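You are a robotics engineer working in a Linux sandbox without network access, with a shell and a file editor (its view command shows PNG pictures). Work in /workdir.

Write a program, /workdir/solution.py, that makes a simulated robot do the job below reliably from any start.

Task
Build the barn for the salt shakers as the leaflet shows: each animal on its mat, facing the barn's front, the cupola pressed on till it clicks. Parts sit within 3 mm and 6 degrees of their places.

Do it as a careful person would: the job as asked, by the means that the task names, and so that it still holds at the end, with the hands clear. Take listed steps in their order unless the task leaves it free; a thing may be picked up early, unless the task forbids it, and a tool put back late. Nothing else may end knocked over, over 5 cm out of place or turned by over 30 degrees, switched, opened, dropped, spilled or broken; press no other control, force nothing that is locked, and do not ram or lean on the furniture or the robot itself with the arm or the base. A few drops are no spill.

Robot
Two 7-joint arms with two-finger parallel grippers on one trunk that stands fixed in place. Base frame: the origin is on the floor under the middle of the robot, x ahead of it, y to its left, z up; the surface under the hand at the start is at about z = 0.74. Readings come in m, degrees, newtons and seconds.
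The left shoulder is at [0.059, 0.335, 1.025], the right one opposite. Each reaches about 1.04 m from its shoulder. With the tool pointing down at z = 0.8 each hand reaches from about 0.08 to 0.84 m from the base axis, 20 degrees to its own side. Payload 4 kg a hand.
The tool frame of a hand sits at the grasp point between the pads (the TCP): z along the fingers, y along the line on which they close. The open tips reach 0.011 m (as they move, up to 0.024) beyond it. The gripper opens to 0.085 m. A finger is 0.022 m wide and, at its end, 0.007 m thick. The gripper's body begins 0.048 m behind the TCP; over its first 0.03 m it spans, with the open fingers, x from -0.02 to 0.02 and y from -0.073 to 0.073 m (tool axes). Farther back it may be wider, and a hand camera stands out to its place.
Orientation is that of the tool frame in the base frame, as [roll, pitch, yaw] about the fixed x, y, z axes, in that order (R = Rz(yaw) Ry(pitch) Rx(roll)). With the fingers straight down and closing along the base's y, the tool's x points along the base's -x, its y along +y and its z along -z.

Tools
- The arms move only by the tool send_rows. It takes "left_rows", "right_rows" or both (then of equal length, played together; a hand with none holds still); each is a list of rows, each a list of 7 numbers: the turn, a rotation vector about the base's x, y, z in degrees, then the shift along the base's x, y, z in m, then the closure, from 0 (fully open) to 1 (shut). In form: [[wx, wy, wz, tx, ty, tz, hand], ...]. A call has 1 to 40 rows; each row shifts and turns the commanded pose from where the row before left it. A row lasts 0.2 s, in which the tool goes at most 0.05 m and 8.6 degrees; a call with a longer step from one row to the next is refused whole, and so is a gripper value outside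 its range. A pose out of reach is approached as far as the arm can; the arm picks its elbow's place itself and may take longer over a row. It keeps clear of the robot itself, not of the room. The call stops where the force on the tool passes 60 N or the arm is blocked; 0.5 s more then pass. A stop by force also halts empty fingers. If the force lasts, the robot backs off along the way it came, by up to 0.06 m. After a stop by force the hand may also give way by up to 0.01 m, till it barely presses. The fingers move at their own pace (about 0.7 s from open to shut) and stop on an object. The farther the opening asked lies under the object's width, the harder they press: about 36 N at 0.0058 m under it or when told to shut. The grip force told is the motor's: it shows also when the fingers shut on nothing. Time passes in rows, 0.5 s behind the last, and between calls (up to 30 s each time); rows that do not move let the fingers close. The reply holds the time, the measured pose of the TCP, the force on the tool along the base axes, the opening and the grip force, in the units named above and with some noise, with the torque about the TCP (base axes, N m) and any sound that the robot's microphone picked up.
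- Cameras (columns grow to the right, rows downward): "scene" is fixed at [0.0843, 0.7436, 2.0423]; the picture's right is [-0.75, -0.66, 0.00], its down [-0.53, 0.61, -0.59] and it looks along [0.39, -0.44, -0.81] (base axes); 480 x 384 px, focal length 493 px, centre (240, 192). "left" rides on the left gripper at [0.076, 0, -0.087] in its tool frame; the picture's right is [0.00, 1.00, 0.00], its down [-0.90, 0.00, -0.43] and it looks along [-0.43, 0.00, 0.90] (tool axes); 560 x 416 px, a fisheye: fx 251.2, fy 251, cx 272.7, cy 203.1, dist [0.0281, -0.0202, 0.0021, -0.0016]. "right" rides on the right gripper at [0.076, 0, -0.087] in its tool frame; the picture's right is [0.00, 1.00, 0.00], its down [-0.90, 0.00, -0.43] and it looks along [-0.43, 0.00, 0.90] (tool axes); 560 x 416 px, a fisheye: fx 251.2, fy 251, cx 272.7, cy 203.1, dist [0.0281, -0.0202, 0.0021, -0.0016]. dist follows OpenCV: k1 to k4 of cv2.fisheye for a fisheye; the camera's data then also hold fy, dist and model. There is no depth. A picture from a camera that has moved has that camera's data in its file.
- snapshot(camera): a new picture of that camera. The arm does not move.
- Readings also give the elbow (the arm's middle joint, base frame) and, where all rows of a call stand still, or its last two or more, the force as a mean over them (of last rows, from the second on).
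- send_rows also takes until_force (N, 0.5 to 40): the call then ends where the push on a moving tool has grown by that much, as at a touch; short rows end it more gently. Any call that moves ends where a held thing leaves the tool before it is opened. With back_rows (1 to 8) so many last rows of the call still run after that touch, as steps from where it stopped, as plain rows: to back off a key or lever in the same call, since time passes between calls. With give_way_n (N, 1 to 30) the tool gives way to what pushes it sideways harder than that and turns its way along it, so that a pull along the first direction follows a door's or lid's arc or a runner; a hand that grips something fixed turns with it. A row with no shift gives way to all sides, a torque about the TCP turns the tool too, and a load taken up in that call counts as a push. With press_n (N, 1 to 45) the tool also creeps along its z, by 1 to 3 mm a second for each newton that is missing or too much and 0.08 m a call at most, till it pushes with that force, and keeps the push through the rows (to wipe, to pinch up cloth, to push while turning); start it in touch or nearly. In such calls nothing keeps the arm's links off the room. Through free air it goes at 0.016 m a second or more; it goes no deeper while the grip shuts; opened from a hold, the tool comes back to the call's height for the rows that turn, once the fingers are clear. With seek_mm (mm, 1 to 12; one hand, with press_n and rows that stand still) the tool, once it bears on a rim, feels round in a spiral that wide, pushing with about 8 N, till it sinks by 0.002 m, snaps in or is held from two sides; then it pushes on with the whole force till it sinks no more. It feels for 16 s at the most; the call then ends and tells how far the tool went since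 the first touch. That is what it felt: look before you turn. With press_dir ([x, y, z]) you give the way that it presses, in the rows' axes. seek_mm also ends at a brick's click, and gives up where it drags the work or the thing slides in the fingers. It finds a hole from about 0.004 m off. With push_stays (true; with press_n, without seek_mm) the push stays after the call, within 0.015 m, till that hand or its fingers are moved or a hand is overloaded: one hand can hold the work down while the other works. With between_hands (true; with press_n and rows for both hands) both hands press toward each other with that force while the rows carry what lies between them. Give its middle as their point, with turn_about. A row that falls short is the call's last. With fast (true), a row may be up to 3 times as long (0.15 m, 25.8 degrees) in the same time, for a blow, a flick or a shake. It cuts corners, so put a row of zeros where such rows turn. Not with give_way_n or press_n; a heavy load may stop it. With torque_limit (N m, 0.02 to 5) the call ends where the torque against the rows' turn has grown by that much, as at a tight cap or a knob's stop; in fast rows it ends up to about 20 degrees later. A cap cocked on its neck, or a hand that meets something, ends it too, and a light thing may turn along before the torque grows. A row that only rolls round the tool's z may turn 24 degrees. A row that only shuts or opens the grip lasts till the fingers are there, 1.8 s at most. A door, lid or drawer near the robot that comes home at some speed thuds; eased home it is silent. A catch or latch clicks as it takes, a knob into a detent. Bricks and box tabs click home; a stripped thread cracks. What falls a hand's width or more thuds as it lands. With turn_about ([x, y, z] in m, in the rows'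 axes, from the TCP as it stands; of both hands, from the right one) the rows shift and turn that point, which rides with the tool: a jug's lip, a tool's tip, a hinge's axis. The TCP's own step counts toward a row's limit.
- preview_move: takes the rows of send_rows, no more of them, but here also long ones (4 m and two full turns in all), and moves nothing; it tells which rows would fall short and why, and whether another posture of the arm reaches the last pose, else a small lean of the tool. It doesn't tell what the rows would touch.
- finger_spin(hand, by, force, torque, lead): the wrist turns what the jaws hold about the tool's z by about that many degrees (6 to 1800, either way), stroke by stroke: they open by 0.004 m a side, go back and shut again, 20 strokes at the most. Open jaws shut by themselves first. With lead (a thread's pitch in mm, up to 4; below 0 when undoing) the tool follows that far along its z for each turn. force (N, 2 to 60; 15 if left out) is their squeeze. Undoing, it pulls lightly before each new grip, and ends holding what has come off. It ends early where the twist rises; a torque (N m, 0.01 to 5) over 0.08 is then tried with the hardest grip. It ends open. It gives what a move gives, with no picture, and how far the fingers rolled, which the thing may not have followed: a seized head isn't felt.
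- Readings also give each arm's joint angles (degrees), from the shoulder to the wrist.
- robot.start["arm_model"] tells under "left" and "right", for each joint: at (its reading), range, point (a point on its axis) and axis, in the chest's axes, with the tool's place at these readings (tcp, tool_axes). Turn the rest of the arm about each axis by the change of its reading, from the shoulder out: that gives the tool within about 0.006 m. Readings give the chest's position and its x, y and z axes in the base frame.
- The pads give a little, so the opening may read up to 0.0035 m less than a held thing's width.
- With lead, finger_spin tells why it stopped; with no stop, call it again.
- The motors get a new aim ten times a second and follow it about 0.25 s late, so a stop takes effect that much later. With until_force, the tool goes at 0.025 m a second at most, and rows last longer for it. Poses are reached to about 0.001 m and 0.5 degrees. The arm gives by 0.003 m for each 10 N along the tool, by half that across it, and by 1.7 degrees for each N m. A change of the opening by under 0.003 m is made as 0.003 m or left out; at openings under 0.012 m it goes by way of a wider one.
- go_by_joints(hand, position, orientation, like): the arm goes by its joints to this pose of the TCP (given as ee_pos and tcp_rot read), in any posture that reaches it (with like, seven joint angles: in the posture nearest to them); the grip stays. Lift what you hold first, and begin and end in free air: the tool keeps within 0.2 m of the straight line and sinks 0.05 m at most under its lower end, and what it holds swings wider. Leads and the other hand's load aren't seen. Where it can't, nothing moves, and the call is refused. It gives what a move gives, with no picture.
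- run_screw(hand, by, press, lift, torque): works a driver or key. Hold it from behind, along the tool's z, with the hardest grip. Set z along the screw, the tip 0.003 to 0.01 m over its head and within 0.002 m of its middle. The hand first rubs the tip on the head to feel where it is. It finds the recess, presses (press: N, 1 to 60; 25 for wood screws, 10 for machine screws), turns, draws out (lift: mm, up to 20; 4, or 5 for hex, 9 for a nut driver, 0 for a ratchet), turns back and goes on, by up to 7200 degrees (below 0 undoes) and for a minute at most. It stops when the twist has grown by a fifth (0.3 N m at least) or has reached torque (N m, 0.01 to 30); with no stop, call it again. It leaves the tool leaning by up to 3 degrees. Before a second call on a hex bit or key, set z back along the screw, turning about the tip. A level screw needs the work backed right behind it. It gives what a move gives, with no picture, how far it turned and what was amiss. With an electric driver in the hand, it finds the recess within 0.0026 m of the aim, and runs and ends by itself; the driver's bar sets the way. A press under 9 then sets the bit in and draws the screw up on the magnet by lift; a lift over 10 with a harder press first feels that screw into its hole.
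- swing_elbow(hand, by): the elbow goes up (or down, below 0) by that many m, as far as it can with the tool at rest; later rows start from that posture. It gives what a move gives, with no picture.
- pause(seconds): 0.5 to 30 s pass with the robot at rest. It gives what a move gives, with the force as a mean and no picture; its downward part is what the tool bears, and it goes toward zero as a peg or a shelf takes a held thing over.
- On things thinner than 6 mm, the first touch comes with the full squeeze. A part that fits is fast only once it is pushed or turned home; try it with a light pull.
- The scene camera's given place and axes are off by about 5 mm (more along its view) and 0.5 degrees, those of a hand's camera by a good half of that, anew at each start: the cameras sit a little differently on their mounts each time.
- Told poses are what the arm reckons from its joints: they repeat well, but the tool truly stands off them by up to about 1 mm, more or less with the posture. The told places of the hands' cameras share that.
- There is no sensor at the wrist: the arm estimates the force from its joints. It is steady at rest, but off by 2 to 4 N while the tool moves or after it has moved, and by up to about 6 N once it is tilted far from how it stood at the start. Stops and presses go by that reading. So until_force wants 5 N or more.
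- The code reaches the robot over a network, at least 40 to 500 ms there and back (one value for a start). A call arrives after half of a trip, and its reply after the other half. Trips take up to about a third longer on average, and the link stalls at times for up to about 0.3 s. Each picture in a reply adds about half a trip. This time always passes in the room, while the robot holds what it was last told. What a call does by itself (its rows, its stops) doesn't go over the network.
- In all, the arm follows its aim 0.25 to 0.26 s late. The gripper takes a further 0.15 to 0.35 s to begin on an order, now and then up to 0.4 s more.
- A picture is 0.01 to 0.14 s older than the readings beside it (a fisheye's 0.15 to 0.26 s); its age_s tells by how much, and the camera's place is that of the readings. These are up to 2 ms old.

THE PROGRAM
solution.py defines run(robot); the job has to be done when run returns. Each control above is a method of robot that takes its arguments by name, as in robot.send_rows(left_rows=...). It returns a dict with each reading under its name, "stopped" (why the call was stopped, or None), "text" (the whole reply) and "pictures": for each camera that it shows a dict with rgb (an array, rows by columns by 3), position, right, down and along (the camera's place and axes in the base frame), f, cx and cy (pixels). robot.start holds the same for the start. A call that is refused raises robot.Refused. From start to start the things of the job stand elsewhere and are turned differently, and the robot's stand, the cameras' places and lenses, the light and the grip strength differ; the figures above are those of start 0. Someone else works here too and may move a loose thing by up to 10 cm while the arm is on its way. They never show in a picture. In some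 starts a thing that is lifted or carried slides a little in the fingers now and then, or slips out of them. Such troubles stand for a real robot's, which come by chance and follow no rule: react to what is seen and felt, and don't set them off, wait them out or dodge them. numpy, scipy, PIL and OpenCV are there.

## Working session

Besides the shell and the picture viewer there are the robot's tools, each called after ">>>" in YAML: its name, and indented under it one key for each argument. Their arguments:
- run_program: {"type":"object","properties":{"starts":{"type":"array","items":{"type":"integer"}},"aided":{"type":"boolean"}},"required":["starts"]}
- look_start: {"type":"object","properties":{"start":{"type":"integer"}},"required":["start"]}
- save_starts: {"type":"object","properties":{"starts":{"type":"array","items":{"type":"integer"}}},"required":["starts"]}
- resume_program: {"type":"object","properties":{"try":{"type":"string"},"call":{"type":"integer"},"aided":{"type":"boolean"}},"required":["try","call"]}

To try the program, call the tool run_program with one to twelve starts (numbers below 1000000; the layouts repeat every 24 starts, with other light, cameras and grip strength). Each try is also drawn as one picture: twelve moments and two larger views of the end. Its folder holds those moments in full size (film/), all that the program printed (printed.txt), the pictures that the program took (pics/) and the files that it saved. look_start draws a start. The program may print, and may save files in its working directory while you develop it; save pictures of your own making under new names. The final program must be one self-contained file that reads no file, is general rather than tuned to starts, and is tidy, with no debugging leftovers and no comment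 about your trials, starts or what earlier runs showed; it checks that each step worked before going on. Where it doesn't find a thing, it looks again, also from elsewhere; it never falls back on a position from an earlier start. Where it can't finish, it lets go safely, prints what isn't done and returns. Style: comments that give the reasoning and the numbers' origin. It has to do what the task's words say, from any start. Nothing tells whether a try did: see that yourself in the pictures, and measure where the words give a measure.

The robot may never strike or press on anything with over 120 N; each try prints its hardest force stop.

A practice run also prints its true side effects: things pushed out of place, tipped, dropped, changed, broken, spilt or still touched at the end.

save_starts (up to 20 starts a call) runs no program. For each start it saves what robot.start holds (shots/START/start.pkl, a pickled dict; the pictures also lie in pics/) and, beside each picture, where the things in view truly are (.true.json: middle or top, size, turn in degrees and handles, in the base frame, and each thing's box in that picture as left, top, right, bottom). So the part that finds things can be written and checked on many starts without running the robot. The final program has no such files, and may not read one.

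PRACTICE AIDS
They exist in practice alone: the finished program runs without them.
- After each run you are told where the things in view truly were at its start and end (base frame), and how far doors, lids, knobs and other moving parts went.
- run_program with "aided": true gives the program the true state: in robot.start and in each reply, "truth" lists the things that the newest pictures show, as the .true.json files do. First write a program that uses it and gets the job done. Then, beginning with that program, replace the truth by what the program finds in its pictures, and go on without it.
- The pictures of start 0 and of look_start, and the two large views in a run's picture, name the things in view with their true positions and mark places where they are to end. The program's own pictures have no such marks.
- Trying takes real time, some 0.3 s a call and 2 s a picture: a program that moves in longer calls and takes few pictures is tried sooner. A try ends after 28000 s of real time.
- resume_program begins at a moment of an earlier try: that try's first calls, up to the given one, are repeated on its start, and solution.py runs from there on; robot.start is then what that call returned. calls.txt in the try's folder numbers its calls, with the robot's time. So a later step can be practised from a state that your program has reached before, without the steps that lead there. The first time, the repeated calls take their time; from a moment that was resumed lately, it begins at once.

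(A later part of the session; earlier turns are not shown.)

```bash
cd /workdir && cat src/h_handling.py
```

```text
# ----------------------------------------------------------------------------
# Looking: the hands as movers of their cameras.
# ----------------------------------------------------------------------------

ARM_GAP = 45                    # between the two arms


class Looker:
    def __init__(self, robot):
        self.link = Link(robot)
        self.hands = [Hand(self.link, side) for side in ("left", "right")]
        self.scene = Scene()

    def other(self, hand):
        return self.hands[hand is self.hands[0]]

    def loads(self):
        return [(SHAPES[hand.load], hand.pose @ hand.held) for hand in self.hands if hand.load]

    def travel(self, hand, goal, opening=None):
        """Take a hand to a pose by the lowest clear way. A load comes down by feel, and stays short if it meets something."""
        other = self.other(hand)
        body = hand.body if opening is None else functools.partial(hand.body, width=opening)
        room = Room([TABLE, *self.scene.things(), *other.body(other.aim)])
        routes = (hand.arm.route(hand.aim, goal, body, room, gap, hand.read("joint angles")[6])
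                  for gap in ((LOADED_GAP, CRUISE_GAP) if hand.load else (CRUISE_GAP,)))
        up, across, down = next(filter(None, routes), (None,) * 3)
        if up is None:
            raise Setback(f"there is no clear way for the {hand.side} hand")
        if opening is not None:
            hand.opening = opening
        # Two still rows at each corner, which the arm would otherwise cut.
        path = up + up[-1:] * 2 + across
        if hand.load and down:
            hand.follow(path or [hand.aim])
            if hand.feel(between(hand.aim, goal, 5, 2)):
                hand.move(raised(hand.aim, 10), 5)
        else:
            hand.follow([*path, *path[-1:] * 2 * bool(down), *down[:-1], goal])

    def rest(self, hand):
        """An idle hand waits at its home, so that the arms never cross."""
        if hand.load:
            return
        home, other = hand.arm.home, self.other(hand)
        if apart(hand.aim, home)[0] > 5:
            self.travel(hand, home, OPEN)
        # Choosing the elbow's place from move to move, the robot can wind the arm up until its first joint is at its stop.
        first, second = hand.read("joint angles")[:2]
        if (second < 0 or abs(first - hand.arm.joints(home)[0]) > 50) and Room(other.body(other.aim)).clears(hand.body(home), 150):
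            with contextlib.suppress(Setback):
                hand.unfold()

    def picture(self, hand, shot=None):
        picture, other = hand.picture(shot), self.other(hand)
        picture.riders += bare_hand(other.pose, other.width)
        return picture

    def look(self, hand, targets, unlike=(), keep_off=()):
        """A picture of some things from a good place, or None where the hand has none. The
        hand stays on its own side of the other one, which may move through `keep_off`."""
        other, arm, body = self.other(hand), hand.arm, functools.partial(hand.body, width=OPEN)
        limbs = [*other.body(other.aim), *keep_off]
        hiders = [thing for thing in self.scene.things() + bare_hand(other.aim, other.width)
                  if not any(thing[1] is T for _, T in targets)]
        room, apart_from = Room([TABLE, *self.scene.things(), *targets, *limbs]), Room(limbs)

        def allowed(tool):
            aside = arm.sign * (arm.wrist(tool) + arm.shoulder - other.arm.wrist(other.aim) - other.arm.shoulder)[1]
            return aside > 130 and room.clears(body(tool), 28) and apart_from.clears(body(tool), ARM_GAP)
        for tool in viewpoints(hand, targets, hiders, unlike, allowed):
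            if tool is hand.aim and hand.opening == OPEN:
                return self.picture(hand)
            if arm.route(tool, arm.home, body, room, CRUISE_GAP):
                with contextlib.suppress(Setback):
                    self.travel(hand, tool, OPEN)
                    return self.picture(hand)
        return None

    def both_views(self, hand, targets, keep_off=()):
        """Pictures of some things from this hand where it is, and from the other one."""
        second = self.look(self.other(hand), targets, [(hand.pose @ hand.mount)[:3, 3]], keep_off)
        return [self.picture(hand)] + ([second] if second else [])

    def look_round(self, targets, count, pictures=()):
        """These pictures and more of some things, from new sides, by whichever hands are free: first the nearer one."""
        pictures, side = list(pictures), np.mean(bounds(targets), axis=0)[1]
        count += len(pictures)
        near, far = sorted(self.hands, key=lambda hand: -hand.arm.sign * side)
        for hand in (near, near, far, near, far):
            if not hand.load and len(pictures) < count:
                self.rest(self.other(hand))
                pictures += filter(None, [self.look(hand, targets, [picture.camera[:3, 3] for picture in pictures])])
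        return pictures

    def overview(self):
        """Pictures of the whole table. The first ones also tell how the cameras sit."""
        pictures = []
        for hand in self.hands:
            self.rest(self.other(hand))
            shots = []
            for x, y, z, yaw, lean in SURVEY[hand.side]:
                tool = pose(x, y * hand.arm.sign, z, pitch=-lean) @ pose(yaw=yaw) @ DOWN
                if self.scene.room().clears(hand.body(tool, OPEN), CRUISE_GAP):
                    self.travel(hand, tool, OPEN)
                    shots.append(hand.snapshot())
            if hand.mount is MOUNT:
                hand.calibrate(shots)
            pictures += [hand.picture(shot) for shot in shots]
        return pictures

    def find(self, name):
        """Look for a thing round where it was, then from yet other sides, and failing that, all over the table."""
        scene, pictures = self.scene, []
        if name in scene.poses:
            x, y, _ = apply(scene.poses[name], SHAPES[name].middle)
            # It may have been moved by 100 or toppled by its own length, or else it has rolled.
            for count, reach in ((3, 140), (2, 230)):
                spot, taken = Shape(box(1.35 * reach, 1.35 * reach, (0, 50), RED)), len(pictures)
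                pictures = self.look_round([(spot, pose(x, y, TABLE_Z))], count, pictures)
                pictures += [self.picture(hand) for hand in self.hands if hand.load and not taken]
                for picture in pictures[taken:]:
                    picture.riders += self.loads()
                if scene.take_stock(name, pictures, reach):
                    return
        if self.loads() or not scene.locate(name, self.overview(), TABLE_MIDDLE, 800):
            raise Missing(name, "is nowhere to be seen")

    def confirm(self, name, pictures, loads=()):
        """Make sure from close pictures that a thing is where it is thought to be, and correct that place."""
        foot = self.scene.foot(name)
        if not self.scene.refit(foot, pictures, loads):
            raise Missing(foot, "is not where it was")
        if name != foot and not self.scene.shows(name, pictures):
            raise Missing(name, "is not where it was")

    def measure(self, name, guesses, pictures, support, freedom, pivot=None, possible=lambda T: True):
        """The presence and pose of a thing that is not in the scene, as measured from a support."""
        thing, scene = [(SHAPES[name], np.eye(4))], self.scene
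        # The thing comes first: it hides part of its support, and its edges must not be taken for the support's.
        rough = [fit(thing, guess, pictures, scene.things(), freedom, pivot, levels=(5, 3, 1.7)) for guess in guesses]
        # Fits of a half-hidden thing differ by some 0.03 for no reason; the first guess, the expected one, wins such ties.
        guess = max(rough, key=lambda found: (possible(found.pose), found.score + 0.04 * (found is rough[0]))).pose
        if support:
            self.confirm(scene.foot(support), pictures, placed(thing, guess))
            scene.align(support, pictures, placed(thing, guess))
        T = fit(thing, guess, pictures, scene.things(), freedom, pivot, levels=(1.7, 1)).pose
        return presence(placed(thing, T), pictures, scene.things()), T


# ----------------------------------------------------------------------------
# Handling: pick and place, with the other hand's camera as a second eye.
# ----------------------------------------------------------------------------

IN_HAND = (4, 2, 4, 4, 7, 4)    # how far a thing may sit from where it was aimed at, in the tool's axes
IN_FLAT_GRIP = (4, 1, 4, 0, 7, 0)       # flat faces can only slide along the pads
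IN_PINCH = (1.5, 1, 1.5, 3, 8, 3)
AT_REST = (3, 3, 2, 3, 3, 6)    # and from where it was let go
SEATED = 2.5                    # a part that stops higher than this over its place stands on something

SKIM = 2                        # fingertips that push a thing go this high over what it lies on

# A carry under way: `goal` tells the thing's place, which moves with what is seen of its support.
Errand = collections.namedtuple("Errand", "name plan goal support")


def sweeps(hands, scene, name):
    """Ways for the shut fingertips to push a thing to a better place, best first, as (hand, tool's first pose, shift)."""
    shape, T = SHAPES[name], scene.poses[name]
    low, high = bounds([(shape, T)])
    floor, middle = max(low[2], TABLE_Z), (low + high) / 2
    itself, beside = Room([(shape, T)]), Room([thing for thing in scene.things([name]) if bounds([thing])[1][2] > floor + 3])

    def drawback(shift):
        """For being near other things, outside the hands' easy reach, or near the table's edge."""
        at = (middle + shift)[:2]
        easy, safe = np.clip(at, (400, -400), (620, 400)), np.clip(at, scene.extent[0][:2] + 15, scene.extent[1][:2] - 15)
        return (60 - beside.gap([(shape, shifted(T, shift))], 60)) / 20 + norm(at - easy) / 50 + norm(at - safe) / 10 + norm(shift) / 200
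    shifts = [far * pose(yaw=bearing)[:3, 0] for bearing in range(0, 360, 15) for far in (40, 80, 120)]
    rated, now = [(drawback(shift), shift) for shift in shifts], drawback(np.zeros(3))
    for cost, shift in sorted(rated, key=lambda option: option[0]):
        if cost > now - 0.3 or not beside.clears([(shape, shifted(T, shift * share)) for share in (0.25, 0.5, 0.75)], 1):
            continue
        behind = pose(*middle[:2], floor + SKIM, math.degrees(math.atan2(-shift[1], -shift[0])))
        stances = [(hand, behind @ pose(0, aside, yaw=turn, pitch=pitch, roll=roll) @ pose(z=tip_reach(0) + 0.15 * abs(pitch + roll)) @ DOWN, aside)
                   for hand in hands for aside in (0, -8, 8, -16, 16) for turn in (0, 90, 180, 270)
                   for pitch, roll in ((0, 0), (-30, 0), (30, 0), (0, -30), (0, 30))]
        stances = [(effort(hand.arm, tool) + abs(aside) / 20, hand, tool) for hand, tool, aside in stances]
        for _, hand, tool in sorted((option for option in stances if option[0] < math.inf), key=lambda option: option[0])[:40]:
            # The fingers come down just behind the thing, in a line that meets it.
            lined = (shifted(tool, -back * unit(shift)) for back in itertools.count(0, 2))
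            start = next(U for U in lined if itself.clears([(gripper(0), raised(U, up)) for up in (0, 10, 25, 50)], 2.5))
            way = [raised(start, up) for up in (10, 25, 50)] + [shifted(start, shift * share) for share in np.linspace(0, 1, 6)]
            if (not within(start, tool, 1, 1) and all(hand.arm.ease(U) > 0 and beside.clears(hand.body(U, 0), 2) for U in way)
                    and beside.clears(hand.body(raised(way[-1], 70), OPEN), 10)):
                yield hand, start, shift


class Handler(Looker):
    def __init__(self, robot):
        super().__init__(robot)
        self.errand, self.hitches = None, 0             # the carry under way, and the setbacks that it has had
        self.deliveries = collections.Counter()
        self.tried = collections.defaultdict(list)      # grasps with which a thing did not get to its place

    def plan(self, name, goals):
        """How to carry a thing to one of some goals: with one hand if possible, and not by a grasp that has failed."""
        scene, shape = self.scene, SHAPES[name]
        grasps = [grasp._replace(cost=grasp.cost + 0.5 * sum(within(grasp.tool, tool, 8, 25) for tool in self.tried[name]))
                  for grasp in GRASPS[shape] + (spare_grasps(shape) if scene.fallen(name) else [])]
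        carry = Carry(self.hands, name, scene.poses[name], goals, scene.room([name]), grasps)
        return carry.direct() or carry.relayed(list(scene.spots(60, [name])))

    def approach(self, name, hand, grasp):
        """Bring the open hand before a thing and look at it; tell how to go in."""
        scene = self.scene
        way = access(name, scene.poses[name], grasp, scene.room([name]))
        self.rest(self.other(hand))
        self.travel(hand, scene.poses[name] @ grasp.ready() @ pose(z=-way.retreat), way.opening)
        pictures = [self.picture(hand)]
        self.confirm(name, pictures)
        # The open hand spans 73 to either side, so small things close by have to be known well, too.
        for other, T in scene.poses.items():
            if other != name and other in SMALL and not scene.supports[other] and within(T, scene.poses[name], 100, 181):
                scene.refit(other, pictures, levels=(3, 1.7))
        way = access(name, scene.poses[name], grasp, scene.room([name]))
        if way is None:
            raise Setback(f"there is less room for the fingers at the {name} than there seemed to be")
        return way

    def grip(self, name, where, hand, grasp, way):
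        """Go in and close on a thing; back out again if that does not look or feel as it should."""
        outside, thing = hand.aim, where()
        ready = thing @ grasp.ready()
        hand.opening = way.opening
        hand.move(ready @ pose(z=-way.retreat), 8)
        try:
            if hand.feel(between(hand.aim, ready, 5, 2)):
                raise Missing(name, "has something in the fingers' way")
            # Someone may have moved it since the last look. The fingers tell that of a thing
            # that stands alone, but in a rack they might close on its neighbour.
            if name in self.scene.poses and (grasp.felt or self.scene.supports[name]):
                self.confirm(self.scene.foot(name), [self.picture(hand)])
            if grasp.felt:
                thing = where()
                hand.move(thing @ grasp.ready(), 2)
                hand.feel(between(hand.aim, thing @ grasp.ready(-5), 2, 2))
                up = thing[:3, :3] @ grasp.up
                if (hand.pose - thing @ grasp.tool)[:3, 3] @ up > 3.5:
                    raise Setback(f"the fingers did not get down beside the {name}")
                # The fingers grow longer as they close.
                hand.send([shifted(hand.aim, up * (0.4 + tip_rise(grasp.width) - tip_rise(way.opening)))])
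            hand.open_to(0)
            if grasp.settled:
                thing, grasp = thing @ grasp.tool @ inv(grasp.settled.tool), grasp.settled
            # The pads give, so that a held thing reads up to 3.5 too narrow.
            if not max(grasp.width - 6, 1.2) < hand.width < grasp.width + 5:
                raise Missing(name, f"let the fingers close to {hand.width:.0f} mm, not to {grasp.width:.0f}")
        except Setback:
            hand.open_to(way.opening)
            hand.send([*between(hand.aim, ready, 5, 2), *between(ready, outside, 12, 4)])
            raise
        hand.load, hand.grasp = name, grasp._replace(tool=frame(apply(inv(thing), hand.pose[:3, 3]), grasp.tool[:3, :3]))

    def take(self, name, hand, grasp):
        self.tried[name].append(grasp.tool)
        self.grip(name, lambda: self.scene.poses[name], hand, grasp, self.approach(name, hand, grasp))
        support = self.scene.supports[name]
        self.scene.remove(name)
        # The heaviest part weighs 5 N; one that takes 20 is caught on something.
        if hand.feel(between(hand.aim, raised(hand.aim, CLEAR), 4, 2), force=20):
            self.release(hand, support)
            raise Missing(name, "did not come up")

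    def measure_load(self, hand, pictures, support):
        """Find how the load sits in the fingers, in which it may have slid down or swung; tell whether it was seen."""
        name, tool, skin = hand.load, hand.pose, SHAPES[hand.load].skin(2.5)

        def gaps(T):
            """How far each point of the load is from either pad."""
            return np.array([pad.outside(apply(inv(tool) @ T, skin)) for pad in gripper(round(hand.width)).solids[:2]])
        if hand.grasp.felt:     # held by so little, it could not slide and stay
            freedom, slips = IN_PINCH, [(swing, 0) for swing in sorted(range(-90, 91, 15), key=abs)]
        else:
            freedom = IN_FLAT_GRIP if name not in SMALL and hand.width < 35 else IN_HAND
            slips = [*itertools.product((0, -15, 15, -35, 35, -55, 55, -80, 80), (0, 8)), (0, 15)]
        touched = np.mean([skin[gap < gap.min() + 1].mean(0) for gap in gaps(tool @ hand.held)], axis=0)
        pivot = tool @ pose(*apply(hand.held, touched))
        guesses = [raised(pivot @ pose(pitch=swing) @ inv(pivot) @ tool @ hand.held, -slide) for swing, slide in slips]
        seen, T = self.measure(name, guesses, pictures, support, freedom, pivot, lambda T: gaps(T).min(1).max() < 3)
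        # The fingers prove that it is there, and in the hand's shadow its presence can be as low as 0.25.
        if seen > 0.3:
            hand.grasp = hand.grasp._replace(tool=inv(T) @ tool)
        return seen > 0.3

    def hand_over(self):
        name, plan, goal, _ = self.errand
        giver, taker = plan.hand, plan.then.hand

        def where():
            return giver.pose @ giver.held

        def way_in():
            """None if the thing has slid or swung so far in the giver's fingers that the plan no longer fits."""
            return within(giver.grasp.tool, plan.grasp.tool, 12, 15) and access(
                name, where(), plan.then.grasp, Room(bare_hand(giver.pose, giver.width))) or None
        self.rest(taker)
        if not way_in():
            plan = Carry(self.hands, name, where(), [goal()], self.scene.room(), holder=giver).relayed(list(self.scene.spots(60)))
            if plan is None:
                raise Setback(f"the {name} sits so in the fingers that the other hand cannot take it")
            self.errand = self.errand._replace(plan=plan)
        self.travel(giver, plan.meeting @ inv(giver.held))
        way = way_in()
        if way:
            self.travel(taker, where() @ plan.then.grasp.tool @ pose(z=-way.retreat), way.opening)
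            # If a glare hides it, it is taken as the giver has felt it.
            self.measure_load(giver, [self.picture(hand) for hand in (giver, taker)], None)
            way = way_in()
        if not way:
            raise Setback(f"the {name} has shifted in the fingers")
        self.grip(name, where, taker, plan.then.grasp, way)
        self.let_go(giver, giver.grasp._replace(up=None), Room(bare_hand(taker.pose, taker.width)))
        self.rest(giver)

    def line_up(self, hand, goal, support):
        """Hold the load over its goal, as both cameras see it. Returns the tool's pose for the goal."""
        name = hand.load
        self.travel(hand, hover(name, goal(), self.scene.room()) @ inv(hand.held))
        for _ in range(4):
            before = goal() @ inv(hand.held)
            later = hand.body(before) + hand.body(before @ pose(z=-70), OPEN) + hand.body(before @ pose(z=-120), OPEN)
            if not self.measure_load(hand, self.both_views(hand, self.loads(), later), support) and support:
                raise Setback(f"the {name} is not to be seen in the fingers")
            tool = goal() @ inv(hand.held)
            hand.move(raised(tool, HOVER), 3)
            # A small correction is made to within the arm's 0.5 mm; a larger one is looked at again.
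            if within(before, tool, 4, 4) or not support:
                return tool
        raise Setback(f"the {name} does not stay put in the fingers")

    def lower(self, hand, tool, support):
        """Let the load down into its place; tell whether it got there. The arm gives by 0.3 mm for each
        newton, so aiming 1.5 too deep seats a tab with 5 N. An animal would only be pushed askew by that."""
        name, low = hand.load, raised(tool, CLEAR - 2)
        hand.feel([*between(hand.aim, low, 4, 2), *between(low, raised(tool, -0.5 if name in ANIMALS else -1.5), 2, 2)], force=8)
        # A tab or stem that catches on its hole's rim stops up to 13 too high.
        if SEATED < hand.pose[2, 3] - tool[2, 3] < 14 and support and name not in ANIMALS:
            hand.press(12, seek_mm=3)
        return -4 < hand.pose[2, 3] - tool[2, 3] < SEATED      # deeper than that, it has given way in the fingers

    def let_go(self, hand, grasp, room):
        """Open the fingers no more than needed, and draw them back."""
        thing = hand.pose @ hand.held
        way = access(hand.load, thing, grasp, room) or Access(min(max(grasp.width + 7, 13), OPEN), 0, 70)
        hand.load = None
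        hand.open_to(way.opening)
        free = shifted(hand.aim, (thing @ grasp.ready() - thing @ grasp.tool)[:3, 3])
        hand.follow([*between(hand.aim, free, 4, 2), *between(free, free @ pose(z=-way.retreat), 10, 2)])

    def release(self, hand, support):
        room = self.scene.room()
        self.scene.add(hand.load, hand.pose @ hand.held, support)
        self.let_go(hand, hand.grasp, room)

    def place(self, hand, goal, support):
        name = hand.load
        self.rest(self.other(hand))
        for _ in range(3):
            tool = self.line_up(hand, goal, support)
            try:
                if self.lower(hand, tool, support):
                    if support:         # someone may have moved that since the last look
                        self.confirm(self.scene.foot(support), [self.picture(hand)], self.loads())
                    return self.release(hand, support)
            finally:
                if hand.load:
                    hand.move(raised(tool, HOVER), 4)
        raise Setback(f"the {name} does not go down into its place")

    def inspect(self, name, pictures):
        """Measure where a thing has come to rest."""
        guess, support = self.scene.poses[name], self.scene.supports[name]
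        if not support:
            rest = max(RESTS[name], key=lambda rest: rest[2, :3] @ guess[2, :3])
            self.scene.move(name, pose(*guess[:2, 3], yaw=heading(guess)) @ rest)
            return self.confirm(name, pictures)
        self.scene.remove(name)
        try:
            seen, T = self.measure(name, [guess, guess @ pose(yaw=180)] if name == "vane" else [guess], pictures, support, AT_REST)
        finally:
            self.scene.add(name, guess, support)
        if seen < THERE:
            raise Missing(name, "is not to be seen where it was put")
        self.scene.poses[name] = T

    def deliver(self):
        """Take what is held to its place, and see how it stands there."""
        name, plan, goal, support = self.errand
        if plan.then and plan.hand.load:
            self.hand_over()
        hand = (plan.then or plan).hand
        self.place(hand, goal, support)
        self.deliveries[name, support] += 1
        self.tried[name].clear()
        self.inspect(name, self.both_views(hand, [(SHAPES[name], self.scene.poses[name])]))

    def carry(self, name, goals, support=None, plan=None):
        """Bring a thing to one of some goals."""
        plan = plan or self.plan(name, goals())
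        if plan is None:
            raise Missing(name, "has no grasp that takes it to its place")
        self.errand, self.hitches = Errand(name, plan, lambda: goals()[plan.goal], support), 0
        self.take(name, plan.hand, plan.grasp)
        self.deliver()

    def set_down(self, hand):
        """Put a load down as it hangs in the fingers: on free table, or where it is if the hand gets to none."""
        name, room = hand.load, Room(self.scene.things())
        low, high = bounds(hand.body(hand.aim)[:3])
        (x0, y0, _), drop = apply(hand.aim @ hand.held, SHAPES[name].middle), low[2] - TABLE_Z
        tools = (shifted(hand.aim, (x - x0, y - y0, HOVER - drop))
                 for _, x, y in sorted(self.scene.spots(40), key=lambda spot: spot[0] + math.hypot(spot[1] - x0, spot[2] - y0) / 100))
        self.rest(self.other(hand))
        for tool in itertools.islice((T for T in tools if hand.arm.ease(T) > 0.2 and room.clears(hand.body(T, OPEN) + hand.body(T), 25)), 3):
            try:
                self.travel(hand, tool)
                break
            except Missing:
                raise
            except Setback:
                continue
        drop = bounds(hand.body(hand.aim)[:3])[0][2] - TABLE_Z
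        hand.feel(between(hand.aim, raised(hand.aim, -drop - 3), 4, 2))
        self.release(hand, None)

    def shove(self, name):
        """Push a thing to where it has more room or is nearer, and find it there. Tell whether there was a way to."""
        scene, old = self.scene, self.scene.poses[name]
        hand, start, shift = next(sweeps(self.hands, scene, name), (None,) * 3)
        if hand is None:
            return False
        self.rest(self.other(hand))
        self.travel(hand, raised(start, 70), 0)
        self.confirm(name, [self.picture(hand)])
        start = shifted(start, (scene.poses[name] - old)[:3, 3])
        hand.move(raised(start, 70), 8)
        hand.feel(between(hand.aim, raised(start, -SKIM - 1), 3, 2))
        if hand.pose[2, 3] < start[2, 3] + 2:
            hand.send([raised(hand.aim, SKIM)])
            start = hand.aim
            hand.feel(between(start, shifted(start, shift), 4, 2), force=10)
            scene.move(name, shifted(scene.poses[name], (hand.aim - start)[:3, 3] * (1, 1, 0)))
            hand.send([shifted(hand.aim, -4 * unit(shift))])
        hand.move(raised(hand.aim, 70), 8)
        self.find(name)
        return True

    def withdraw(self, hand):
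        """Take an empty hand home from wherever it is; among things, it rises before it opens."""
        if not self.scene.room().clears(bare_hand(hand.aim, OPEN), 15):
            start = hand.arm.coordinates(hand.aim)
            hand.send(hand.arm.leg(start, start + (0, 0, 70, 0, 0, 0), 15))
        try:
            self.rest(hand)
        except Setback:
            if not self.other(hand).load:
                hand.rise()
                hand.unfold()

    def recover(self, setback):
        """Learn how things stand after a setback, and get the hands empty: at the load's goal, if that can be done."""
        missing = isinstance(setback, Missing)
        if missing and setback.last is not None:
            self.scene.add(setback.name, setback.last)
        self.link.call("pause", seconds=1)
        for hand in self.hands:
            hand.aim = hand.pose
            hand.check_load()
            if not hand.load:
                self.withdraw(hand)
        if missing and all(hand.load != setback.name for hand in self.hands):
            self.find(setback.name)
        self.hitches += 1
        holder = next((hand for hand in self.hands if hand.load), None)
        if holder and self.hitches <= 3:
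            self.deliver()
        elif holder:
            self.set_down(holder)
            raise Missing(self.errand.name, "had to be put down")
```

```bash
cd /workdir && cat src/i_task.py
```

```text
# ----------------------------------------------------------------------------
# The job.
# ----------------------------------------------------------------------------

Step = collections.namedtuple("Step", "support places")


def step(support, x, y, z, yaws=(0,)):
    return Step(support, [pose(x, y, z, yaw) for yaw in yaws])


LOFT_Z = WALL_HIGH + LOFT_THICK
EITHER_WAY, CROSSWISE, ANY_WAY = (0, 180), (90, -90), range(0, 360, 20)
# The leaflet's steps in their order: what a part stands on, its place in the base's
# frame (x to the right seen from the front, y to the back) and the yaws that fit.
STEPS = {"back wall": step("base", 0, BACK_Y, 0),
         "right end wall": step("base", SIDE, MAT_Y, 0, CROSSWISE),
         "left end wall": step("base", -SIDE, MAT_Y, 0, CROSSWISE),
         "cow": step("base", -STALL, MAT_Y, 0),
         "pig": step("base", 0, MAT_Y, 0),
         "rabbit": step("base", STALL, MAT_Y, 0),
         "right divider": step("base", STALL / 2, MAT_Y, 0, CROSSWISE),
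         "left divider": step("base", -STALL / 2, MAT_Y, 0, CROSSWISE),
         "right gate": step("base", STALL, GATE_Y, 0),
         "middle gate": step("base", 0, GATE_Y, 0),
         "left gate": step("base", -STALL, GATE_Y, 0),
         "loft": step("base", 0, MAT_Y, LOFT_Z, EITHER_WAY),
         "gable": step("loft", 0, MAT_Y + LOFT_SLOT_Y, LOFT_Z),
         "hen": step("loft", -LOFT_MAT, MAT_Y, LOFT_Z),
         "owl": step("loft", LOFT_MAT, MAT_Y, LOFT_Z),
         "rail": step("loft", 0, MAT_Y - LOFT_SLOT_Y, LOFT_Z),
         "roof": step("loft", 0, MAT_Y, LOFT_Z, EITHER_WAY),
         "cupola": step("roof", 0, MAT_Y, LOFT_Z + PLINTH, ANY_WAY),
         "vane": step("cupola", 0, MAT_Y, LOFT_Z + PLINTH + CUPOLA_HIGH)}

# The animals that each of these parts shuts in.
SHUT_IN = {"loft": ("cow", "pig", "rabbit"), "roof": ("hen", "owl")}

TOLERANCE = (3, 6)          # from the task
BARN = Shape(box(296, 132, (-20, 130), RED))        # the room that the barn will take near the table
EASY = 2.8                  # the cost of a carry up to which no better way is looked for


def after(name):
    return list(STEPS)[list(STEPS).index(name) + 1:]


def in_the_way(name, T, site):
    return not Room([(BARN, site)]).clears([(SHAPES[name], T)], ELBOW_ROOM)


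def handy(hands, scene, name, T, site):
    """Whether a thing at T is out of the way, and can be fetched with ease when the barn has grown up to its turn."""
    if in_the_way(name, T, site):
        return False
    before = [part for part in STEPS if part not in (name, *after(name))]
    built = [(BASE, site), *((SHAPES[part], site @ STEPS[part].places[0]) for part in before)]
    room, goals = Room([TABLE, *built, *scene.things([name, "base", *before])]), [site @ place for place in STEPS[name].places]
    if name == "vane":      # it only has to be picked up, by a hand whose fellow can take it from there
        hands = [giver for giver, taker in (hands, hands[::-1]) if Carry([taker], name, goals[0], goals, room).direct()]
        goals = [T]
    plan = Carry(hands, name, T, goals, room).direct()
    return plan is not None and plan.cost < EASY


def parkings(hands, scene, name, site):
    """For one free spot after another, the poses in which a small thing would be handy there."""
    x0, y0, _ = scene.poses[name][:3, 3]
    spots = sorted(scene.spots(22, [name], [(BARN, site)]), key=lambda spot: spot[0] + math.hypot(spot[1] - x0, spot[2] - y0) / 400)
    for _, x, y in spots[:30]:
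        places = [pose(x, y, yaw=heading(site) + turn) @ rest for turn in (0, 90, 180, 270) for rest in RESTS[name]]
        yield from filter(None, [[T for T in places if handy(hands, scene, name, T, site)]])


def sites(scene):
    """Places to build at, best first: facing the robot, where both hands reach all of the barn, with little to clear away."""
    here, fixed = scene.poses["base"], Room(scene.things(("base", *SMALL)))
    small = [Room([(SHAPES[name], scene.poses[name])]) for name in SMALL if name in scene.poses]
    rated = []
    for site in [here, *(pose(x, y, here[2, 3], yaw) for x in range(470, 671, 20) for y in range(-100, 101, 15)
                         for yaw in range(-120, -59, 10))]:
        x, y, turn = site[0, 3], site[1, 3], wrap(heading(site) + 90)
        cost = ((x - 560) / 55) ** 2 + (y / 70) ** 2 + (turn / 25) ** 2 + (site is not here)
        gap = fixed.gap([(BARN, site)], 40) if cost < 7 else 0
        if gap > 12:
            crowd = sum(not thing.clears([(BARN, site)], ELBOW_ROOM) for thing in small)
            rated.append((cost + ((40 - gap) / 15) ** 2 + 0.6 * crowd, len(rated), site))
    kept = []
    for _, _, site in sorted(rated):
        if not any(within(site, other, 40, 25) for other in kept):
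            kept.append(site)
    return kept


def plan_site(hands, scene):
    """Where to build, and which small things are to wait where."""
    for site in sites(scene)[:8]:
        future, moves = scene.copy(), []
        for name in SMALL:
            if name not in future.poses or future.fallen(name) or handy(hands, future, name, future.poses[name], site):
                continue
            for places in parkings(hands, future, name, site):
                plan = Carry(hands, name, future.poses[name], places, future.room([name])).direct()
                if plan and plan.cost < EASY:
                    future.add(name, places[plan.goal])
                    moves.append((name, places[plan.goal]))
                    break
            if in_the_way(name, future.poses[name], site):
                break
        else:
            return site, moves
    raise Setback("there is no room to build the barn within reach")


class Builder(Handler):
    """Each step is passed over once it is done, so that after a setback the job is simply begun again."""

    def __init__(self, robot):
        super().__init__(robot)
        self.job, self.done = None, set()
        self.stowings, self.shovings = collections.Counter(), collections.Counter()

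    def survey(self):
        for hand in self.hands:
            hand.rise()
        for hand in self.hands:
            hand.unfold()
        pictures = self.overview()
        for name in RESTS:
            centre, reach = TABLE_MIDDLE, 800
            if name == "leaflet" and "rack" in self.scene.poses:
                # It is only in the way where it stands close behind the rack; farther off, the table's edges mimic it.
                centre, reach = apply(self.scene.poses["rack"], (0, 330, 0))[:2], 300
            if name not in self.scene.poses:
                seen, T = self.scene.search(name, pictures, centre, reach)
                if seen >= THERE:
                    self.scene.enter(name, T)
        # A small thing may be hidden behind another for now, but these are too large for that.
        for name in ("rack", "base", "loft", "roof"):
            if name not in self.scene.poses:
                raise Setback(f"the {name} is nowhere to be seen")

    def lay_base(self):
        """Clear a site and bring the base there, with a halt on the way if one hand cannot do it in one go."""
        scene = self.scene
        site, moves = plan_site(self.hands, scene)
        if site is scene.poses["base"]:
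            site = None
        for name, place in moves:
            self.carry(name, lambda: [place])
        if site is None:
            return
        room = scene.room(["base"])
        if Carry(self.hands, "base", scene.poses["base"], [site], room).direct() is None:
            halts = [pose(x, y, site[2, 3], yaw) for x in (560, 600, 640, 700) for y in (-40, 0, 40) for yaw in range(0, 360, 20)]
            halts = [T for T in halts if room.clears([(BASE, raised(T, 20))], 15)]
            self.carry("base", lambda: halts)
        self.carry("base", lambda: [site])

    def nearest_place(self, name):
        """The place of a part that is nearest to where it is, and how far off it is, as a share of the tolerance."""
        base, T, middle = self.scene.poses["base"], self.scene.poses[name], pose(*SHAPES[name].middle)
        places = [base @ place for place in STEPS[name].places]
        if name == "cupola":
            places = [places[0] @ pose(yaw=heading(inv(places[0]) @ T))]
        return min(((place, max(np.divide(apart(place @ middle, T @ middle), TOLERANCE))) for place in places), key=lambda p: p[1])

    def in_place(self, name):
        """Tabs leave no play, but an animal or the vane is set again unless it is right by more than the
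        measuring errs (1 mm, 2 degrees). After three tries a near miss is left, and told at the end."""
        tries = self.deliveries[name, STEPS[name].support]
        limit = 2.5 if tries >= 3 else 0.67 if tries < 2 and name in (*ANIMALS, "vane") else 1
        return name in self.scene.poses and self.nearest_place(name)[1] <= limit

    def stow(self, name):
        """Bring a part to where it can wait and be fetched well: to its slots in the rack, or onto free table. Tell whether that could be done."""
        scene = self.scene
        if name in RACK_PLACES:
            support, options = "rack", [lambda: [scene.rack_place(name)]]
        else:
            support, options = None, (places.copy for places in itertools.islice(parkings(self.hands, scene, name, scene.poses["base"]), 0, 12, 4))
        for goals in options if self.stowings[name] < 3 else ():
            plan = self.plan(name, goals())
            if plan:
                self.stowings[name] += 1
                self.carry(name, goals, support, plan)
                return True
        return False

    def height(self, name):
        return apply(self.scene.poses[name], SHAPES[name].middle)[2]

    def strays(self, names):
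        """Of these parts, the topmost first, those that are knocked out of their slots or have got in the barn's way."""
        poses = self.scene.poses
        return sorted((name for name in names if name in poses and not self.scene.supports[name] and (
            name in RACK_PLACES or name in SMALL and in_the_way(name, poses[name], poses["base"]))), key=self.height, reverse=True)

    def hindrances(self, name):
        """What to stow if a part has no way to its place: strays, the part itself, and then later plates that already stand there."""
        scene, site = self.scene, self.scene.poses["base"]
        yield from self.strays(after(name))
        if scene.fallen(name) and name in (*SMALL, *RACK_PLACES) or name in SMALL and not handy(self.hands, scene, name, scene.poses[name], site):
            yield name
        yield from (part for part in reversed(after(name)) if part in RACK_PLACES and scene.supports[part] == STEPS[part].support
                    and any(within(scene.poses[part], T, 70, 181) for T in (scene.poses[name], site @ STEPS[name].places[0])))

    def audit(self, names):
        """See that some animals have not been brushed since they were set; look closer at any that seems to have moved."""
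        poses = self.scene.poses
        pictures = self.look_round([(SHAPES[name], poses[name]) for name in names], 2)
        for name in names:
            earlier = inv(poses["base"]) @ poses[name]
            self.inspect(name, pictures)
            if within(poses["base"] @ earlier, poses[name], 1.5, 3):
                poses[name] = poses["base"] @ earlier
            else:
                self.inspect(name, self.look_round([(SHAPES[name], poses[name])], 2))
            if not self.in_place(name):
                raise Setback(f"the {name} has been pushed out of its place")

    def fit_in(self, name):
        scene, (support, places) = self.scene, STEPS[name]

        def goals():
            return [scene.poses["base"] @ place for place in places]
        if name not in scene.poses:
            self.find(name)
        if not self.in_place(name):
            for stray in self.strays(after(name)):
                if not scene.fallen(name) or self.height(stray) > self.height(name):
                    self.stow(stray)
            if name in SHUT_IN:
                self.audit(SHUT_IN[name])
            while not (plan := self.plan(name, goals())):
                if not any(map(self.stow, self.hindrances(name))):
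                    self.shovings[name] += 1
                    if scene.supports[name] or self.shovings[name] > 5 or not self.shove(name):
                        raise Missing(name, "has no grasp that takes it to its place")
            self.carry(name, goals, support, plan)
        if not self.in_place(name):
            raise Setback(f"the {name} is not quite in its place")
        place, error = self.nearest_place(name)
        scene.supports[name] = support
        if error <= 1 and name not in (*ANIMALS, "vane"):
            scene.poses[name] = place       # its slots hold it more exactly than it can be measured

    def click_on(self):
        """Press the cupola over its peg's catch. That takes some 20 N, at which it
        would slide in a grip, so the shut fingertips push on its top."""
        def tool(yaw, lean):
            # Leaning, the tips push with the outer edge of one finger, which is 6.6 thick.
            top = pose(*apply(self.scene.poses["cupola"], (0, 0, CUPOLA_HIGH)), yaw, roll=lean)
            return top @ pose(y=6.6 * np.sign(lean), z=tip_reach(0)) @ DOWN

        def cost(hand, stance):
            return effort(hand.arm, tool(*stance)) + abs(stance[1]) / 25 + apart(hand.aim, tool(*stance))[1] / 500
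        stances = itertools.product(range(0, 360, 30), range(-24, 25, 6))
        hand, stance = min(itertools.product(self.hands, stances), key=lambda option: cost(*option))
        self.rest(self.other(hand))
        self.travel(hand, raised(tool(*stance), 25), 0)
        self.confirm("cupola", [self.picture(hand)])
        clicks = self.link.clicks
        hand.move(raised(tool(*stance), 10), 5)
        hand.feel(between(hand.aim, raised(tool(*stance), -3), 2, 2))
        for force in (30, 38, 45):
            hand.press(force)
            if self.link.clicks > clicks:
                break
        else:
            print("The cupola was pressed on with 45 N, but no click was heard.")
        # The push leaves the commanded pose up to 30 under the tool.
        hand.send(between(hand.aim, raised(hand.aim, 50), 5, 2))
        hand.aim = hand.pose

    def once(self, job, work):
        self.job = job
        if job not in self.done:
            work()
            self.done.add(job)

    def assemble(self):
        self.once("search for the parts", self.survey)
        self.once("base", self.lay_base)
        for name in STEPS:
            self.job = name
            self.fit_in(name)
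            if name == "cupola":
                self.once("cupola's click", self.click_on)

    def build(self):
        setback, setbacks = None, collections.Counter()
        while setbacks[self.job] < 20:
            try:
                if setback:
                    self.recover(setback)
                self.assemble()
                break
            except Setback as new:
                print(f"Setback with the {self.job}: {new}.")
                setback = new
                setbacks[self.job] += 1
        for hand in self.hands:
            with contextlib.suppress(Setback):
                if hand.load:
                    self.set_down(hand)
        for hand in self.hands:
            with contextlib.suppress(Setback):
                self.withdraw(hand)
        left = [name for name in STEPS if "base" not in self.scene.poses or name not in self.scene.poses
                or self.nearest_place(name)[1] > 1] + ["cupola's click"] * ("cupola's click" not in self.done)
        print("Not done: the " + ", the ".join(left) + "." if left else "The barn is built.")


def run(robot):
    Builder(robot).build()
```

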